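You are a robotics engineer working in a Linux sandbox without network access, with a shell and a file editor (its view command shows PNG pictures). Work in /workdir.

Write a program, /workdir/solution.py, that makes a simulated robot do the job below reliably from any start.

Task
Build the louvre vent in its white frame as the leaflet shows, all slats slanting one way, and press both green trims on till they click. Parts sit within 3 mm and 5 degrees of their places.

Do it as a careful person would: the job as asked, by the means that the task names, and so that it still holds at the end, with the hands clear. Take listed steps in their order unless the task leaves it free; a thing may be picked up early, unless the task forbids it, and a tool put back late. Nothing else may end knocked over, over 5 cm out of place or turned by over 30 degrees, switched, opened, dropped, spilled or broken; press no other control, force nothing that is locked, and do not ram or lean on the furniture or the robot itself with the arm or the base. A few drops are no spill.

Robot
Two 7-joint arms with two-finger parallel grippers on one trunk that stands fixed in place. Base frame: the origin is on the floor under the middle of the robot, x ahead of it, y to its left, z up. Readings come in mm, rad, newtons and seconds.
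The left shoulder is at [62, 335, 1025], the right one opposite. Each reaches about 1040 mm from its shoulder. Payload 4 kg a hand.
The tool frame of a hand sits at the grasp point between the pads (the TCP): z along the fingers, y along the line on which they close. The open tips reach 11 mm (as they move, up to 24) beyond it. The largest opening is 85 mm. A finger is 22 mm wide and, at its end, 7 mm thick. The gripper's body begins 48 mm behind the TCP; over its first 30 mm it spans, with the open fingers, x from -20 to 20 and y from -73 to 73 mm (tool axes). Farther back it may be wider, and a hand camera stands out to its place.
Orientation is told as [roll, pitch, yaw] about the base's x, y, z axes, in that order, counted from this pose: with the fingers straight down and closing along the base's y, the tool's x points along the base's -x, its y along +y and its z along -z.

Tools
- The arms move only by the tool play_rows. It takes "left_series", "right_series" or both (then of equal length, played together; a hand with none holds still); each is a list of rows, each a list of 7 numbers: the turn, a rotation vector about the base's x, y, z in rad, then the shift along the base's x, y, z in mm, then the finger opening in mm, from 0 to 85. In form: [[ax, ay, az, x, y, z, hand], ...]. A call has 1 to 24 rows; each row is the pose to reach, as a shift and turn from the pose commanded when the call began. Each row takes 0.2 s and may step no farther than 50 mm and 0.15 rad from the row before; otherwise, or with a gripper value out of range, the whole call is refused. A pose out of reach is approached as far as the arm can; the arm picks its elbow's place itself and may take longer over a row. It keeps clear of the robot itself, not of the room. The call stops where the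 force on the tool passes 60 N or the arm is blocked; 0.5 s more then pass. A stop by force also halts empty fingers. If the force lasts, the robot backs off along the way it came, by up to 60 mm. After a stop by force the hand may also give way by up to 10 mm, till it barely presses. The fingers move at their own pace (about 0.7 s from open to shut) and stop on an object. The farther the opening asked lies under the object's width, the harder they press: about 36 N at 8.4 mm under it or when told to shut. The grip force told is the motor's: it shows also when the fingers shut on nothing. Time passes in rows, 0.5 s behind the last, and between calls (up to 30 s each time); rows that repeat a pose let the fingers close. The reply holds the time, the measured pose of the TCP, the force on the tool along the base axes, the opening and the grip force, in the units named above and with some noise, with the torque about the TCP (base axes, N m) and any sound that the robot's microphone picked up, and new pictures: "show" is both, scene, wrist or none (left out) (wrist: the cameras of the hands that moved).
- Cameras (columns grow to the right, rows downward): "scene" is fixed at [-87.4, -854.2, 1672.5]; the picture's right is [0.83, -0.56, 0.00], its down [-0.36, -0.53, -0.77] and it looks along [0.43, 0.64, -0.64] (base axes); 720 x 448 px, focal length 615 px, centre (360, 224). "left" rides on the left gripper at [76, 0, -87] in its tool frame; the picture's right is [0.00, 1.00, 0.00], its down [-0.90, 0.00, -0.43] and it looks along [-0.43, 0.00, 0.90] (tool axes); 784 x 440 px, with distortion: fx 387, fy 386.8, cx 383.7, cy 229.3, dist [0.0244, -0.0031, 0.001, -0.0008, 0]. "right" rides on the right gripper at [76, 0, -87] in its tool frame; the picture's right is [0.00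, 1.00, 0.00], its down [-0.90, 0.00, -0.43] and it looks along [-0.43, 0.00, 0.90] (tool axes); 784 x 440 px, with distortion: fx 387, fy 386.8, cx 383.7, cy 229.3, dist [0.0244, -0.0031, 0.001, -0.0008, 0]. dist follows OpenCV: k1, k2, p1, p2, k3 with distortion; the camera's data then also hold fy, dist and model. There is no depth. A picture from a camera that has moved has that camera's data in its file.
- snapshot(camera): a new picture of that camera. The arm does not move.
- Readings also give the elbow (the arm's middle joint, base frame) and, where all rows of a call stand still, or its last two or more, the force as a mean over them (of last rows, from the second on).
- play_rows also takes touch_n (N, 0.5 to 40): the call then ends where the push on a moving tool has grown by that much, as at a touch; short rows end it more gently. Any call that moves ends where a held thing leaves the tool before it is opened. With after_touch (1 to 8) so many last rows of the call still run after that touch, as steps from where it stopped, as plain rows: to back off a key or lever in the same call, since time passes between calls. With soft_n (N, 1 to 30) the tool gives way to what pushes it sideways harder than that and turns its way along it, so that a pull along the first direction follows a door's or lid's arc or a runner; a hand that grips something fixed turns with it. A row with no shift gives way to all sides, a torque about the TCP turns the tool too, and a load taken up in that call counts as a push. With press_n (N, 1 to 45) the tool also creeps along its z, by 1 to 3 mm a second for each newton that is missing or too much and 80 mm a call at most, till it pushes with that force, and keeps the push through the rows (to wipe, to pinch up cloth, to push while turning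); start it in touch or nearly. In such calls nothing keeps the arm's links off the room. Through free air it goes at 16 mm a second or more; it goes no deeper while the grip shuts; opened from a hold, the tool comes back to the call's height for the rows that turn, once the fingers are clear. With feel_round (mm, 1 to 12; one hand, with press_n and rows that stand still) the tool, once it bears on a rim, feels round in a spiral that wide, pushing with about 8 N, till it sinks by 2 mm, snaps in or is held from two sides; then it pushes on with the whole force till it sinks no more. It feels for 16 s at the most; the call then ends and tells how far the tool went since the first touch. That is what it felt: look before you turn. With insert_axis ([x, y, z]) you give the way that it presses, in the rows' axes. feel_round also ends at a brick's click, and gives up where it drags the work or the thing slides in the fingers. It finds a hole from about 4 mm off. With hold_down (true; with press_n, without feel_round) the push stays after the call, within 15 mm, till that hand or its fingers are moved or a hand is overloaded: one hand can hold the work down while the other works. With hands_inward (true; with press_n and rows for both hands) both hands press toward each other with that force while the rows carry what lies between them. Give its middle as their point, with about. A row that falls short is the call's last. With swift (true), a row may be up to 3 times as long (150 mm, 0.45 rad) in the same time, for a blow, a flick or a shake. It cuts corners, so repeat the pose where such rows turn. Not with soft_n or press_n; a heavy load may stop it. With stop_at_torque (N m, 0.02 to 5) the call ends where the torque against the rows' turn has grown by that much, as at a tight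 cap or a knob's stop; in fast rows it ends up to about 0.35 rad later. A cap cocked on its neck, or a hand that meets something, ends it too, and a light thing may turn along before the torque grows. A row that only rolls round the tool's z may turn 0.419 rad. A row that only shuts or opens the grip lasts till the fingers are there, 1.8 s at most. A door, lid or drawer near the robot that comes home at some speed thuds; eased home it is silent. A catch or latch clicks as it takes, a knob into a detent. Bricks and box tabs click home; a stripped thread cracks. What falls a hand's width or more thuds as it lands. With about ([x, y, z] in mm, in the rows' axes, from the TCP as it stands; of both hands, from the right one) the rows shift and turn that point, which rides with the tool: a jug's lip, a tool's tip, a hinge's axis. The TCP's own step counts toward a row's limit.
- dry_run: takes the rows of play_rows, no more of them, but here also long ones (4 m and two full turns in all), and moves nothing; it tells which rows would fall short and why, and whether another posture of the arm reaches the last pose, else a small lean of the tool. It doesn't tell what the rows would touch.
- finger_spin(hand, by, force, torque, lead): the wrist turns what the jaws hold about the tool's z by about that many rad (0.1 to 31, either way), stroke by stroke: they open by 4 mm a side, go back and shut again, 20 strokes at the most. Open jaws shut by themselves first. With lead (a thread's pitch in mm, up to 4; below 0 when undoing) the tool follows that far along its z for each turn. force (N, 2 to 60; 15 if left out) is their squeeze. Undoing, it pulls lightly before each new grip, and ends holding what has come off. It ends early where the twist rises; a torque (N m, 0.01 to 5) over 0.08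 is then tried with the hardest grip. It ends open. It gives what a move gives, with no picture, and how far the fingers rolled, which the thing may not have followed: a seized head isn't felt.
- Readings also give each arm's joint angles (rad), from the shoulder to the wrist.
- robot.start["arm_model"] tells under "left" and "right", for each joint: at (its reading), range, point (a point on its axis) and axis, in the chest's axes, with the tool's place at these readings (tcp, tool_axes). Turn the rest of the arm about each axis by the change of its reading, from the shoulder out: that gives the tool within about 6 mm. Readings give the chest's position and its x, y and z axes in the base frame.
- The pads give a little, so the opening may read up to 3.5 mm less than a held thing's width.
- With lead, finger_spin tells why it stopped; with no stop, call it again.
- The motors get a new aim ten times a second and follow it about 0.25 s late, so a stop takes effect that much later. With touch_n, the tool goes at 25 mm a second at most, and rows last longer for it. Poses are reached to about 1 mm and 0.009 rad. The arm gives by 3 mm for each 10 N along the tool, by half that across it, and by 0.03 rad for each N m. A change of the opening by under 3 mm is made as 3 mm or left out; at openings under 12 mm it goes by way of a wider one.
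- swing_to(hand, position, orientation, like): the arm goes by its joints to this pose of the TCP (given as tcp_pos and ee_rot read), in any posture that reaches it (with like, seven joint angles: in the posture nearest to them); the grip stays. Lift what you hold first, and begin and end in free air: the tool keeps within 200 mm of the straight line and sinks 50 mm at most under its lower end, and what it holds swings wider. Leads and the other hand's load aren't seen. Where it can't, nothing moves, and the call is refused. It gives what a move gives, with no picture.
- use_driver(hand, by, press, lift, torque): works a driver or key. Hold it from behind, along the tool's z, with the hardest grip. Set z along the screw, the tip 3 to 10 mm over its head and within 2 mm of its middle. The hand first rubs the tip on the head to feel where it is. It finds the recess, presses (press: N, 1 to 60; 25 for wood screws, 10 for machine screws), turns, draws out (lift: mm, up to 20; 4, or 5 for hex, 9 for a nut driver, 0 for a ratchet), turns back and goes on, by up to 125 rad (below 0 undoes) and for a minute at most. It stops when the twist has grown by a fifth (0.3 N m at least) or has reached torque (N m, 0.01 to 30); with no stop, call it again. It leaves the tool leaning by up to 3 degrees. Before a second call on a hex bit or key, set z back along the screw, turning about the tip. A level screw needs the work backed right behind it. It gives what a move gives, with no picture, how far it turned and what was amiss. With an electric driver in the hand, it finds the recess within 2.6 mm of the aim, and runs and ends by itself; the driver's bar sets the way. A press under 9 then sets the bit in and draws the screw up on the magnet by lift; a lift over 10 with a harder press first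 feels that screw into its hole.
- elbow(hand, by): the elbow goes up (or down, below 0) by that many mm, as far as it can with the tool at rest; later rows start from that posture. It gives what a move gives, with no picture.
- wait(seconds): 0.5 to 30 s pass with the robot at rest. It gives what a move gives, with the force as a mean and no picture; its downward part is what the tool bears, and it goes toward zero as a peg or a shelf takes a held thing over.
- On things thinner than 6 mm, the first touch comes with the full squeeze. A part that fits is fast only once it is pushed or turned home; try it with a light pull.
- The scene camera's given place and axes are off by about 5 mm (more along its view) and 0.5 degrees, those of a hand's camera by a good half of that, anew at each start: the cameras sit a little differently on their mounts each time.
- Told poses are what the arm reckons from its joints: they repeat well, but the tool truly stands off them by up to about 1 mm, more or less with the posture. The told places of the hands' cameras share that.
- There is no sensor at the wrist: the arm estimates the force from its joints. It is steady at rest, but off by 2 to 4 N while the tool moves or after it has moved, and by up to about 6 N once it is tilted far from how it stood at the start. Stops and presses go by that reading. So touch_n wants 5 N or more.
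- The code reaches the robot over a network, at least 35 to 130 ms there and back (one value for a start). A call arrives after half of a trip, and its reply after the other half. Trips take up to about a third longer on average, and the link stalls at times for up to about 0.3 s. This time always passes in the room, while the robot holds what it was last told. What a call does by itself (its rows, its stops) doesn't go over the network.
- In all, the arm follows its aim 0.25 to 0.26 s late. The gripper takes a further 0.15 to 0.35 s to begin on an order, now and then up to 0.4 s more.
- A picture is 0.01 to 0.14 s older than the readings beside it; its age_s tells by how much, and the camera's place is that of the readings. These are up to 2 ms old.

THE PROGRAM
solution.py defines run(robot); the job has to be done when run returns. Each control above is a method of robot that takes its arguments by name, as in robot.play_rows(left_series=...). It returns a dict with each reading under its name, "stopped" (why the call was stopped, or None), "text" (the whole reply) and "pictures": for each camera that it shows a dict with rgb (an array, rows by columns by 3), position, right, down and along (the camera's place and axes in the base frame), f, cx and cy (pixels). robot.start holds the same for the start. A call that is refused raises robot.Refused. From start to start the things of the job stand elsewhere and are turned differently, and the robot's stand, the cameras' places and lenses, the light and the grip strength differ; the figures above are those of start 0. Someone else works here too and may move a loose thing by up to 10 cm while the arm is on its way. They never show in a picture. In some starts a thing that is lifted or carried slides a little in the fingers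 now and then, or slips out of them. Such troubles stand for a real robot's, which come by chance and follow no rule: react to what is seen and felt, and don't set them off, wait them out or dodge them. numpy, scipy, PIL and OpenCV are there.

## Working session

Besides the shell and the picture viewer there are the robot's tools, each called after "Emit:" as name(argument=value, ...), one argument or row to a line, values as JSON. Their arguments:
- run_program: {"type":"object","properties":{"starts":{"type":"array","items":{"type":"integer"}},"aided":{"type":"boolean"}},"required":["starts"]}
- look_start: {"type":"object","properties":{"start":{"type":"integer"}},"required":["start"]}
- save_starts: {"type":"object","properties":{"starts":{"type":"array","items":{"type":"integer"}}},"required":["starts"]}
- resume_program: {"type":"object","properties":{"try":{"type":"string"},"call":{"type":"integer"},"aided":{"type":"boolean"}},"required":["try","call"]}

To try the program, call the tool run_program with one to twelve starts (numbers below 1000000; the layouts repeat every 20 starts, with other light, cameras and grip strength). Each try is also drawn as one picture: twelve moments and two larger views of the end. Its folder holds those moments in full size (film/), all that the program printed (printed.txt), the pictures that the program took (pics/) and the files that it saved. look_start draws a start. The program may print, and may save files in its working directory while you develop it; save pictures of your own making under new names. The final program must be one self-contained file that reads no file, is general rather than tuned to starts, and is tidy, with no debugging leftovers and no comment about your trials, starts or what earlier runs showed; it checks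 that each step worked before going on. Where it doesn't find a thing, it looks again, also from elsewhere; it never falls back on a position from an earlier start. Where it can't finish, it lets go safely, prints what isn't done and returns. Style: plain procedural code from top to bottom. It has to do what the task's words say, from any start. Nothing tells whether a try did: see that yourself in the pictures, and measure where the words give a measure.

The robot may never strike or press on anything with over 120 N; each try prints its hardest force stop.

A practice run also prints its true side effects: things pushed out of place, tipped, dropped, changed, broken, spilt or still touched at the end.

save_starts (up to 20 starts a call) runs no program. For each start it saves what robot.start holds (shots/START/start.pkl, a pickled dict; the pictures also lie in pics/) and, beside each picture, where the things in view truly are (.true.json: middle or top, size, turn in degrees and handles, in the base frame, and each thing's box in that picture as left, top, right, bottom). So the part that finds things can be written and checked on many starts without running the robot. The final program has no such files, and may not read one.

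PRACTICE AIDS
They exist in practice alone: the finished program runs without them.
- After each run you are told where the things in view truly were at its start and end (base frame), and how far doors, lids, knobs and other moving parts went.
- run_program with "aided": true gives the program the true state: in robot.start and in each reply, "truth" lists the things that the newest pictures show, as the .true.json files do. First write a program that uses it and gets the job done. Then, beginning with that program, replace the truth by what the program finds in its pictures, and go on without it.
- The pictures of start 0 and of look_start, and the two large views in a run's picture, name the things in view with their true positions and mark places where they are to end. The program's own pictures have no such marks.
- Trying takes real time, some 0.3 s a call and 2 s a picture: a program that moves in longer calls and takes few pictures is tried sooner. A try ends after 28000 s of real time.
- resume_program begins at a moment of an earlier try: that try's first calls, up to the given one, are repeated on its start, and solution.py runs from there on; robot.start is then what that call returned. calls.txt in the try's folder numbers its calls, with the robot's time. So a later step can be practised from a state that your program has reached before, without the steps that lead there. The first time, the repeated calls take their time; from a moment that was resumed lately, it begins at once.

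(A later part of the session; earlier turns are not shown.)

```bash
cd /workdir && cat src/c_mot.py src/d_find.py
```

```text
# ---------------------------------------------------------------- the arms

OTHER = {"left": "right", "right": "left"}
SIDE = {"left": 1, "right": -1}
bot = {}      # the robot, its newest readings, the poses and openings asked, the cameras' mounts, clicks heard
placed = {}   # name: pose of each thing whose place is known
mislaid = []  # (kind, last pose) of each part that has to be looked for


def order(control, **arguments):
    """Calls a control of the robot and keeps its readings. A refused call counts as stopped."""
    try:
        reply = getattr(bot["robot"], control)(**arguments)  #R reply = inject(control, arguments) or getattr(bot["robot"], control)(**arguments)
    except bot["robot"].Refused as refusal:
        log("  REFUSED", refusal)  #D
        return {"stopped": "refused", "text": str(refusal)}
    bot["read"].update(reply)
    bot["clicks"] += any(sound in str(reply.get("heard")) for sound in ("snap", "click"))
    trace(control, arguments, reply)  #D
    return reply


def tool(hand):
    read = bot["read"]
    return pose(read[hand + "_tcp_pos"], *np.degrees(read[hand + "_ee_rot"])) @ FINGERS_DOWN


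def opening(hand):
    return bot["read"][hand + "_finger_gap"]


def from_shoulder(hand, T):
    """From a hand's shoulder to its wrist, with the tool at T."""
    return put(T, (0, 0, -310)) - np.add(bot["read"]["chest position"], (62, 335 * SIDE[hand], 0))


def hand_yaw(T):
    _, _, z, w = Rotation.from_matrix((T @ FINGERS_DOWN)[:3, :3]).as_quat()
    return 2 * np.degrees(np.arctan2(z, w))


def strain(hand, T):
    """0 for a pose that the arm reaches with ease, over 1 for one that it may not reach."""
    arm = from_shoulder(hand, T)
    twist = abs(wrap(hand_yaw(T) - heading(arm) - 180))
    length = norm(arm)
    dip = np.arccos(np.clip((length ** 2 + 314 ** 2 - 421 ** 2) / (628 * length), -1, 1)) - np.arcsin(arm[2] / length)
    forearm = np.r_[arm[:2] / norm(arm[:2]) * np.cos(dip), -np.sin(dip)]
    bend = np.degrees(np.arccos(np.clip(forearm @ T[:3, 2], -1, 1)))
    elbow_out = norm(arm[:2]) - 314 * np.cos(dip)
    return max(0.0, (length - 680) / 40, (300 - length) / 50, (twist - 125) / 25, (bend - 105) / 12,
               (110 - elbow_out) / 70)


def play(hand, poses, grip=None, **options):
    """Plays tool poses as rows, and keeps track of the commanded pose that rows count from."""
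    if grip is not None:
        bot["grip"][hand] = grip
    start, aim = bot["aim"][hand], poses[-1]
    rows = [[*Rotation.from_matrix(T[:3, :3] @ start[:3, :3].T).as_rotvec(), *(T - start)[:3, 3], bot["grip"][hand]]
            for T in poses]
    reply = order("play_rows", **{hand + "_series": np.array(rows).tolist()}, **options)
    if reply["stopped"]:
        way = offset(start, aim)
        aim = start @ nudge(way * (offset(start, tool(hand)) @ way) / (way @ way + 1e-9))
    miss = offset(aim, tool(hand))
    if norm(miss[:3]) > 5 or norm(miss[3:]) > 2 or "now the measured one" in reply["text"]:
        aim = tool(hand)
    elif norm(offset(start, aim)) > 1 and not options:
        aim = aim @ nudge(0.25 * miss)
    bot["aim"][hand] = aim
    return reply


def go(hand, goal, grip=None, step=35.0, **options):
    """Moves the tool straight to the goal, turning the way round that the wrist allows.

    Returns whether it got there without a stop.
    """
    for _ in range(4):
        start = bot["aim"][hand]
        yaws = hand_yaw(start), hand_yaw(goal)
        swing = wrap(heading(from_shoulder(hand, goal)) - heading(from_shoulder(hand, start)))
        wrist = np.degrees(bot["read"][hand + "_joint angles"][6])
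        turn = min(wrap(yaws[1] - yaws[0]) + np.array([0, -360, 360]),
                   key=lambda a: max(abs(wrist - SIDE[hand] * (a - swing)), 165))
        leans = [pose(yaw=-yaw) @ T for yaw, T in zip(yaws, (start, goal))]
        lean = offset(*leans) * [0, 0, 0, 1, 1, 1]
        shift = (goal - start)[:3, 3]
        n = int(max(norm(shift) / step, (abs(turn) + norm(lean)) / 6.5)) + 1
        shares = np.arange(1, n + 1) / n if n < 3 else np.r_[0.4, np.arange(1, n), n - 0.4, n] / n
        poses = [pose(yaw=yaws[0] + turn * s) @ leans[0] @ nudge(lean * s) for s in shares[:24]]
        for T, s in zip(poses, shares):
            T[:3, 3] = start[:3, 3] + shift * s
        if play(hand, poses, grip, **options)["stopped"]:
            return False
        left = offset(tool(hand), goal)
        if norm(left[:3]) < 4 and norm(left[3:]) < 2:
            return True
        log("  SHORT", hand, left) if len(shares) <= 24 else 0  #D
        if len(shares) <= 24:
            bot["aim"][hand] = tool(hand)
        if norm(offset(start, tool(hand))) < 1:
            break
    return False


def travel(hand, goal, grip=None):
    """Goes up, across at a safe height and down to the goal."""
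    here = bot["aim"][hand]
    if norm(offset(here, goal)) < 2 and grip in (None, bot["grip"][hand]):
        return True
    height = max(table_height() + 130, min(here[2, 3], goal[2, 3]))
    for T in (here, goal):
        if T[2, 3] < height - 3 and not go(hand, shifted(T, (0, 0, height - T[2, 3])), grip):
            return False
    return go(hand, goal, grip)


def set_fingers(hand, width):
    play(hand, [bot["aim"][hand]] * 2, width)


def look(hand):
    """A picture from a hand's camera, with the camera's true place and what both hands hide."""
    view = view_of(play(hand, [bot["aim"][hand]], show="wrist")["pictures"][hand])
    view["tool"] = view["pose"] @ inv(MOUNT)
    view["tool"][:3, 3] = tool(hand)[:3, 3]
    view["pose"] = view["tool"] @ bot["mount"][hand]
    view["hands"] = [(hand_shape(opening(hand), 5), view["tool"]),
                     (hand_shape(opening(OTHER[hand])), tool(OTHER[hand]))]
    keep(view, hand)  #D
    return view


def rest_pose(hand):
    """Out of the other hand's way, with its side of the table in view."""
    return pose((520, 25 + 365 * SIDE[hand], 1040), yaw=-90 * SIDE[hand]) @ FINGERS_DOWN


def swing_to_rest(hand):
    """Also brings the arm into its plain posture, elbow up."""
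    T = rest_pose(hand)
    reply = order("swing_to", hand=hand, position=T[:3, 3].tolist(), orientation=[0, 0, np.radians(hand_yaw(T))],
                  like=[0.0, 0.4, 0.0, 1.4, 0.0, 1.35, -1.5])
    bot["aim"][hand] = tool(hand)
    if reply["stopped"]:
        travel(hand, T)


def twisted(hand):
    """Whether the arm has drifted far from its plain posture."""
    angles = bot["read"][hand + "_joint angles"]
    return angles[1] < 0 or abs(angles[2]) > 1.0


def rest(hand):
    if not travel(hand, rest_pose(hand), 85) or twisted(hand):
        log("  UNTWIST", hand, bot["read"][hand + "_joint angles"])  #D
        if tool(hand)[2, 3] > table_height() + 125:
            swing_to_rest(hand)


# ---------------------------------------------------------------- finding the parts

TABLE = 740.0
TABLE_NEAR, TABLE_SIDE = 258.0, 405.0   # from the frame, whose jig is fixed to the table, to the table's edges
OUTLINES = {   # colour, heights at which it shows, outline, hole in it
    "frame": ("grey", (3,), (130, 290), (68, 256)),
    "screen": ("grey", (3,), (86, 277), (0, 0)),
    "holder": ("dark", (3, 40), (12, 278), (0, 0)),
    "trim": ("green", (1, 11), (21, 314), (0, 0)),
    "slat": ("grey", (3,), (42, 121), (0, 0)),
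    "rack": ("brown", (8,), (92, 272), (0, 0))}
CORES = {"frame": ("white", 55, 2), "screen": ("white", 0, 9), "holder": ("dark", 0, 12),
         "trim": ("green", 0, 6), "slat": ("grey", 0, 32)}   # colour, x and z of a line inside it


def kind_of(name):
    return name.split()[0]


def known(*but):
    return [(SHAPES[kind_of(name)], T) for name, T in placed.items() if name not in but]


def loose(kind):
    return [name for name in placed if name.startswith(kind + " loose")]


def note_loose(kind, T):
    name = next(name for k in itertools.count() if (name := f"{kind} loose {k}") not in placed)
    placed[name] = T
    return name


def table_height():
    return placed["frame"][2, 3] if "frame" in placed else TABLE


def work_area():
    if "frame" not in placed:
        return (300, 820), (-350, 400)
    x, y, _ = placed["frame"][:3, 3]
    return (x - TABLE_NEAR - 30, x + 290), (y - TABLE_SIDE - 30, y + TABLE_SIDE + 30)


def outlines(kind, views, others, count, area=None):
    """Rough poses of the things of one kind on the table."""
    (colour, heights, size, hole), area = OUTLINES[kind], area or work_area()
    chart = plan_map(views, colour, table_height() + np.array(heights), area, 3.0, others)
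    return [pose((x, y, table_height()), yaw=yaw)
            for score, x, y, yaw in rectangles(chart, area, 3.0, size, hole, count=count) if score > 0.25]


def colour_share(kind, views, T, others):
    """How much of a thing at T shows its proper colour."""
    colour, x, z = CORES[kind]
    core = np.array([(x, y, z) for y in np.linspace(-0.9, 0.9, 40) * SHAPES[kind]["boxes"][0, 1, 1]])
    seen = [0.0]
    for view in views:
        q, ok = pixels(view, T, core)
        q = np.rint(q[ok & ~hidden(view, T, core, others + view["hands"], 1.0)]).astype(int)
        seen += list(colour_masks(view)[colour][q[:, 1], q[:, 0]])
    return np.mean(seen)


def credible(match, colour):
    """Whether a find has its proper colour; with well matching edges, a little of it will do."""
    return colour > (0.15 if match > 0.7 else 0.5)


def slots_match(kind, views, T, others):
    """For a holder, how well its slots' slant matches the pictures."""
    if kind != "holder":
        return 0.0
    return locate(views, SHAPES["holder marks"], T, doubt_of(*[0.03] * 6), others)[1]


def own_axes(T):
    """The numbers of a part's axes (three shifts, three turns) in the order across, along, up."""
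    return np.array([0, 1, 2, 3, 4, 5] if abs(T[2, 2]) > abs(T[2, 0]) else [2, 1, 0, 5, 4, 3])


def refine(kind, views, guess, others, telling=(0, 1)):
    """How well a thing that lies near the guess matches the pictures, and its exact pose."""
    fits, axes = [], own_axes(guess)
    for turn in (0, 180) if kind == "holder" and guess[2, 2] > 0.99 else (0,):
        doubt = doubt_of(*np.array([4, 6, 1.2 if "frame" in placed else 4, 0.3, 0.3, 2])[axes])
        T, match, doubt = locate(views, SHAPES[kind], guess @ pose(yaw=turn), doubt, others,
                                 (axes[[0, 5]], axes[[1, 2]], axes[[0, 2, 5]]), axes[list(telling)])
        colour = colour_share(kind, views, T, others)
        log("    refine", kind, match, colour, slots_match(kind, views, T, others), offset(placed.get("frame", np.eye(4)), T), np.sqrt(np.diag(doubt))[:3])  #D
        if np.diag(doubt)[axes[list(telling)]].max() > 5 or not credible(match, colour):
            match = 0.0
        fits.append((match + slots_match(kind, views, T, others), match, T))
    return max(fits, key=lambda fit: fit[0])[1:]


def search(kind, views, others, count=1):
    """The poses of up to count things of one kind that the pictures show on the table."""
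    found = []
    for guess in outlines(kind, views, others, count + 3):
        if len(found) < count:
            match, T = refine(kind, views, guess, others + [(SHAPES[kind], U) for U in found])
            if match > 0.5 and all(norm((T - U)[:3, 3]) > 10 for U in found + [U for _, U in others]):
                found.append(T)
    return found


def anchored(view, at, others=(), fixed=("frame",)):
    """Corrects a camera's place so that the fixed things show where they are known to be.

    Returns the view and the doubt that is left, in the axes of a pose nearby.
    """
    form = merged([(SHAPES[kind_of(name)], placed[name]) for name in fixed], at)
    prior = doubt_of(0.8, 0.8, 0.8, 0.2, 0.2, 0.2)
    T, match, doubt = locate([view], form, at, prior, known(*fixed) + list(others), ([0, 1], [0, 2], [1, 2]))
    log("    anchor", view.get("id"), match, offset(at, T), np.sqrt(np.diag(doubt)))  #D
    return (dict(view, pose=at @ inv(T) @ view["pose"]), doubt) if match > 0.6 else (view, prior)


def look_from(hand, x, y, height):
    """A picture of the table from above a spot given relative to the frame."""
    travel(hand, pose(placed["frame"][:3, 3] + (x, y, height), yaw=-90 * SIDE[hand]) @ FINGERS_DOWN, 85)
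    return look(hand)


def find_frame():
    """Calibrates the hands' cameras and finds the frame. Returns the pictures taken."""
    views = []
    for hand in OTHER:
        swing_to_rest(hand)
    for hand in OTHER:
        view = look(hand)
        mount, match = camera_mount([view, view_of(bot["robot"].start["pictures"][hand])])
        log("mount", hand, offset(MOUNT, mount), match)  #D
        if match > 0.6:
            bot["mount"][hand] = mount
        views.append(dict(view, pose=view["tool"] @ bot["mount"][hand]))
    for x, y in ((480, 150), (620, 100), (480, 0), (620, 250), (None, None)):
        found = search("frame", views[-2:], [])
        if found or x is None:
            break
        go("left", pose((x, y, 1040), yaw=-90) @ FINGERS_DOWN)
        views.append(look("left"))
    if found:
        placed["frame"] = found[0]
    return views


def find_rack(views):
    """Notes the places of the rack and of the slats that stand in it."""
    row = [(SHAPES["slat"], T) for T in RACK_SLOTS]
    for guess in outlines("rack", views, known(), 1):
        guess = guess @ pose(yaw=90 if guess[1, 0] < 0 else -90)
        T, match, _ = locate(views, merged(row, np.eye(4)), guess, doubt_of(22, 6, 1, 0.3, 0.3, 2),
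                             known() + [(SHAPES["rack"], guess)], ([0, 5], [1], [0, 5]))
        log("rack", match, offset(guess, T))  #D
        if match > 0.4:
            placed["rack"] = T
            for slot in RACK_SLOTS:
                note_loose("slat", T @ slot)


def survey(overviews):
    """Notes the places of the frame, the rack and the loose parts; looks from elsewhere while any is missing."""
    counts = {"screen": 1, "trim": 2, "holder": 2}
    for k, (x, y, height) in enumerate(((-70, 130, 230), (-30, 260, 270), (-130, 200, 290))):
        views = []
        for hand in OTHER:
            views.append(look_from(hand, x, y * SIDE[hand], height))
            go(hand, rest_pose(hand))
        if k == 0:
            fits = [refine("frame", [view], placed["frame"], []) for view in views]
            seen = [offset(placed["frame"], T) for match, T in fits if match > 0.5] or [np.zeros(6)]
            F = placed["frame"] @ nudge(np.mean(seen, axis=0))
            placed["frame"] = pose(F[:3, 3], yaw=heading(F[:, 0]))
        views = [anchored(view, placed["frame"])[0] for view in overviews[:2] + views]
        for kind, count in counts.items():
            for T in search(kind, views, known(), count - len(loose(kind))):
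                note_loose(kind, T)
        if "rack" not in placed:
            find_rack(views)
        if "rack" in placed and all(len(loose(kind)) == count for kind, count in counts.items()):
            break
        log("  SURVEY AGAIN", list(placed))  #D
    for name, T in placed.items():  #D
        log(name, T[:3, 3], heading(T[:, 0]))  #D
```

```bash
cd /workdir && cat src/d_lost.py
```

```text
# ---------------------------------------------------------------- finding a part that lies anyhow

DICE = np.random.default_rng(0)


def clues(view, kind, others):
    """Maps of the edges that no known thing explains (their direction doubled, as a complex number)
    and of the plain areas in a part's colour."""
    light = np.log(view["image"] + 25)
    slopes = cv2.Sobel(light, -1, 1, 0) / 8 + 1j * cv2.Sobel(light, -1, 0, 1) / 8
    power = (np.abs(slopes) ** 2).sum(-1)
    edges = (slopes ** 2).sum(-1) / (power + 0.03 ** 2)
    plain = colour_masks(view)[CORES[kind][0] if kind != "screen" else "grey"].copy()
    if kind in ("slat", "trim"):
        plain *= (1 - cv2.GaussianBlur(np.abs(edges), (0, 0), 1.5)) * (1 - 0.5 * colour_masks(view)["white"])
    for form, T in others:
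        outline = shape([edge for box in form["boxes"] for edge in box_edges(*box)], [])
        q, ok = pixels(view, T, outline["points"])
        ok[ok] = ~hidden(view, T, outline["points"][ok], others, -0.15)
        ends = pixels(view, T, (outline["points"] + 2 * outline["tangents"])[ok])[0]
        for a, b in zip(np.rint(2 * q[ok] - ends).astype(int), np.rint(ends).astype(int)):
            (u0, v0), (u1, v1) = np.maximum(np.minimum(a, b) - 2, 0), np.maximum(a, b) + 3
            patch = edges[v0:v1, u0:u1]
            patch[(patch * np.conj(complex(*(b - a)) ** 2)).real < -0.8 * np.abs(patch) * norm(b - a) ** 2] *= 0.3
    return edges.astype(np.complex64), plain.astype(np.float32)


def box_scores(views, maps, half, poses):
    """How well a box, centred at each of many poses, lies on the clues."""
    signs = np.array([s for s in itertools.product((-1, 0, 1), repeat=3) if np.count_nonzero(s) in (1, 2)])
    sizes = np.where(signs == 0, half, 1).prod(1)
    face = np.count_nonzero(signs, axis=1) == 1
    rows = [(s * half + (s == 0) * half * t, s, f) for s, size, f in zip(signs, sizes, face)
            for n in [int(round(size ** 0.5 / 8)) if f else int(round(size ** 0.5 / 1.3)) * (size > 5)]
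            for t in (np.arange(n) + 0.5) / max(n, 1) * 2 - 1]
    points, signs, face = [np.array(column) for column in zip(*rows)]
    R, p = poses[:, :3, :3], poses[:, None, :3, 3]
    P = points @ R.transpose(0, 2, 1) + p
    ahead = P[:, ~face] + (signs[~face] == 0) @ R.transpose(0, 2, 1)
    total = np.zeros(len(poses))
    for view, (edges, plain) in zip(views, maps):
        eye = (view["pose"][:3, 3] - p) @ R
        q, inside = pixels(view, np.eye(4), P)
        shown = (signs * eye > half).any(-1)
        u, v = np.rint(q * inside[..., None]).astype(int).transpose(2, 0, 1)
        along = (pixels(view, np.eye(4), ahead)[0] - q[:, ~face]) @ [1, 1j]
        on_edge = -(edges[v[:, ~face], u[:, ~face]] * np.conj(along ** 2)).real / (np.abs(along) ** 2 + 0.1)
        for value, part, weight in ((on_edge, ~face, 1.0), (plain[v[:, face], u[:, face]], face, 0.4)):
            total += weight * (value * (shown & inside)[:, part]).sum(1) / (shown[:, part].sum(1) + 1e-6)
    return total / len(views)


def jittered(poses, spreads):
    steps = DICE.normal(size=(len(poses), 6)) * spreads * DICE.uniform(0.1, 1, (len(poses), 1))
    moves = np.tile(np.eye(4), (len(poses), 1, 1))
    moves[:, :3, :3] = Rotation.from_rotvec(np.radians(steps[:, 3:])).as_matrix()
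    moves[:, :3, 3] = steps[:, :3]
    return poses @ moves


def middle_of(kind):
    return pose(SHAPES[kind]["boxes"][0].mean(0))


def half_size(kind):
    return np.ptp(SHAPES[kind]["boxes"][0], axis=0) / 2


def lowest_point(kind, T):
    return put(T, skin(SHAPES[kind]))[:, 2].min() - table_height()


def off_limits(poses):
    """Whether poses lie beyond the table's edges, or behind the frame where the leaflet's drawings are."""
    x, y = np.moveaxis(poses[..., :2, 3] - placed["frame"][:2, 3], -1, 0)
    return (x < -TABLE_NEAR) | (np.abs(y) > TABLE_SIDE) | ((x > 140) & (np.abs(y) < 280))


def scattered(kind, last, spread, n=100000):
    """Random poses of the middle of a part that has fallen from its last pose."""
    half, wide = half_size(kind), DICE.uniform(0.3, 1.6, n)
    turns = np.c_[DICE.choice((0, 90), n) * (kind != "screen") + wide * DICE.normal(0, 22, n),
                  wide * DICE.normal(0, 900 / half[1], n),
                  heading(last[:, 1]) - 90 + wide * DICE.normal(0, 30 * spread / half[1], n)]
    poses = np.tile(np.eye(4), (n, 1, 1))
    poses[:, :3, :3] = Rotation.from_euler("yxz", turns, degrees=True).as_matrix()
    poses[:, :2, 3] = last[:2, 3] + DICE.normal(0, spread, (n, 2))
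    poses[:, 2, 3] = table_height() + np.abs(poses[:, 2, :3]) @ half + 55 * DICE.random(n) ** 2
    return poses


def bred(kind, views, others, poses):
    """Varies poses of a part's middle and keeps the better ones, round by round in sharper pictures.

    Returns the best few that differ.
    """
    half, sharp = half_size(kind), [clues(view, kind, others) for view in views]
    swing = np.degrees(1 / np.array([half[1], max(half[0], half[2], 15), half[1]]))
    for blur, count, brood in ((7, 2000, 0), (7, 1200, 8), (6, 800, 12), (5, 500, 16), (4, 300, 20), (3, 200, 30),
                               (2.2, 120, 30), (1.6, 80, 40), (1.2, 60, 50), (1.0, 60, 50)):
        maps = [((blur + 1) / 2 * (cv2.GaussianBlur(e.real, (0, 0), blur) + 1j * cv2.GaussianBlur(e.imag, (0, 0), blur)),
                 cv2.GaussianBlur(c, (0, 0), blur / 2)) for e, c in sharp]
        spreads = 1.3 * blur * np.r_[1, half[1] / 25, 1, swing]
        family = np.array([poses] + [jittered(poses, spreads) for _ in range(brood)])
        flat = family.reshape(-1, 4, 4)
        scores = np.concatenate([box_scores(views, maps, half, flat[i:i + 1000]) for i in range(0, len(flat), 1000)])
        sunk = table_height() + np.abs(flat[:, 2, :3]) @ half - flat[:, 2, 3]
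        scores = (scores - 0.03 * np.maximum(sunk - 1, 0) - off_limits(flat)).reshape(brood + 1, -1)
        ranks = np.argsort(-scores.max(0))[:count]
        poses = family[scores.argmax(0)[ranks], ranks]
    log("    bred", scores.max(0)[ranks][[0, 1, 2, 5, 10, 20]])  #D
    unlike = []
    for T in poses:
        if all(norm((T - U)[:3, 3]) > 5 or abs(T[:3, 0] @ U[:3, 0]) < 0.98 for U in unlike):
            unlike.append(T)
    return unlike[:4]


def settled(kind, views, guess, others):
    """How well a part that lies anyhow near the guess matches the pictures, and its exact pose."""
    length = half_size(kind)[1]
    doubt = doubt_of(1.5, length / 10, 1.5, 90 / length, 2.2, 90 / length)
    T, _, doubt = locate(views, SHAPES[kind], guess, doubt, others, ([1],))
    T, match, _ = locate(views, SHAPES[kind], T, doubt + doubt_of(0.5, 2, 0.5, 0.3, 0.5, 0.3), others, ([1],), ())
    return match, T


def best_of(kind, views, others, middles, like, resting=True):
    """The match and the pose of the best of a few candidates for a part's middle.

    Of the ways round that look alike, it takes the one nearest to a given pose.
    """
    solid = np.concatenate([put(T, skin(form)) for form, T in others])
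    flips, fits = [pose(), pose(pitch=180), pose(yaw=180), pose(roll=180)], []

    def judge(guess):
        match, T = settled(kind, views, guess, others)
        colour, middle = colour_share(kind, views, T, others), T @ middle_of(kind)
        clash = within(SHAPES[kind], T, solid, 1.0 if kind == "slat" else 2.5).sum() > 100
        clash |= any(within(form, U, [middle[:3, 3]], -0.5)[0] for form, U in others if form is SHAPES[kind])
        borne = not resting or lowest_point(kind, T) < 3 or within(SHAPES[kind], T, solid, -3).any()
        log("    fallen", kind, match, slots_match(kind, views, T, others), colour, clash, borne, offset(placed["frame"], T))  #D
        match *= (credible(match, colour) and not clash and not off_limits(middle)) * (1 if borne else 0.4)
        fits.append((match + 0.25 * colour + slots_match(kind, views, T, others), match, T))

    for middle in middles:
        guesses = sorted((middle @ flip @ inv(middle_of(kind)) for flip in flips),
                         key=lambda T: -3 * T[:3, 2] @ like[:3, 2] - T[:3, 1] @ like[:3, 1])
        for guess in guesses[:4 if kind == "holder" else 1]:
            judge(guess)
    for _ in range(30):
        _, match, T = max(fits, key=lambda fit: fit[0])
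        if not 0.25 < match < 0.85:
            break
        swing = 400 / half_size(kind)[1]
        judge(jittered((T @ middle_of(kind))[None], (6, 2, 6, swing, 15, swing))[0] @ inv(middle_of(kind)))
    return max(fits, key=lambda fit: fit[0])[1:]


def candidates(kind, views, near, spread):
    """Likely poses of the middle of a part that was last near a pose."""
    middle = near @ middle_of(kind)
    middles = [shifted(middle, (0, 0, -lowest_point(kind, near)))]
    middles += bred(kind, views, known(), scattered(kind, middle, spread))
    if kind != "slat":
        return middles + [T @ middle_of(kind) for T in search(kind, views, known())]
    area = [(at - 130, at + 130) for at in middle[:2, 3]]   # lying flat, a slat shows more by colour than by edges
    middles += [T @ pose((0, 0, 1.5), pitch=90) for T in outlines(kind, views, known(), 3, area)]
    slots = [placed["rack"] @ T @ middle_of(kind) for T in RACK_SLOTS if "rack" in placed]
    return middles + [T for T in slots if norm((T - middle)[:2, 3]) < 40]


def look_round(spot, distance):
    """Pictures of a spot on the table from four sides."""
    plans = []
    for hand, sideways, back in itertools.product(OTHER, (-6, 4, 14), (-5, 5, 15, 25)):
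        stops = [pose(spot, roll=roll - sideways * SIDE[hand], pitch=pitch - back) @ pose(yaw=-90 * SIDE[hand])
                 @ FINGERS_DOWN @ pose((0.4 * distance - 76, 0, 87 - distance))
                 for roll, pitch in ((-12, 14), (12, 14), (12, -14), (-12, -14))]
        cost = sum(5 * strain(hand, T) + norm(from_shoulder(hand, T)) / 400 for T in stops)
        plans.append((cost + (sideways + abs(back)) / 15 + DICE.random(), hand, stops))
    _, hand, stops = min(plans, key=lambda plan: plan[0])
    rest(OTHER[hand])
    views = []
    for T in stops:
        travel(hand, T, 85)
        views.append(anchored(look(hand), pose(spot), (), ["frame"] + loose("slat"))[0])
    return views


def recheck_loose(views, spot):
    """Notes anew the long loose parts near a spot, which a falling one may have moved."""
    for name in loose("screen") + loose("holder") + loose("trim"):
        kind, T = kind_of(name), placed[name]
        if norm(put(T, SHAPES[kind]["points"]) - spot, axis=1).min() < 110:
            match, U = refine(kind, views, T, known(name), (0,))
            if match < 0.4:
                moved = jittered(np.tile(T @ middle_of(kind), (5000, 1, 1)), (25, 25, 1, 1, 2, 10))
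                match, U = best_of(kind, views, known(name), bred(kind, views, known(name), moved), T)
                log("  MOVED", name, match, offset(T, U))  #D
            if match >= 0.4:
                placed[name] = U
            else:
                mislaid.append((kind, placed.pop(name)))


def find_again(kind, last):
    """Looks for a part where it was last, then round that spot, then all over the table.

    Returns the name under which it is noted, or None.
    """
    ring = [(0, 0), (0, 0), (0, -100), (0, 100), (-100, 0), (80, 0)] if last is not None else []
    spots = [shifted(last, (x, y, 0)) for x, y in ring]
    spots += [placed["frame"] @ pose((x, y, 0), yaw=90 * (abs(y) > 150)) for x, y in
              ((-150, 0), (-40, 260), (-40, -240), (0, 0), (-200, 250), (-200, -250), (-40, 350), (-40, -350))]
    for k, near in enumerate(spots):
        for _ in range(3):
            spot = np.r_[(near @ middle_of(kind))[:2, 3], table_height() + 20]
            views = look_round(spot, 270 if kind == "slat" else 330)
            recheck_loose(views, spot)
            match, T = best_of(kind, views, known(), candidates(kind, views, near, 60 if k else 35), pose())
            log("  FOUND" if match >= 0.55 else "  not found", kind, match, offset(placed["frame"], T), "up", T[2, :3])  #D
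            note(kind, T, views)  #D
            if match >= 0.55 and norm((T @ middle_of(kind))[:2, 3] - spot[:2]) < 70:
                return note_loose(kind, T)
            if match < 0.3:
                break
            near = T
    return None
```

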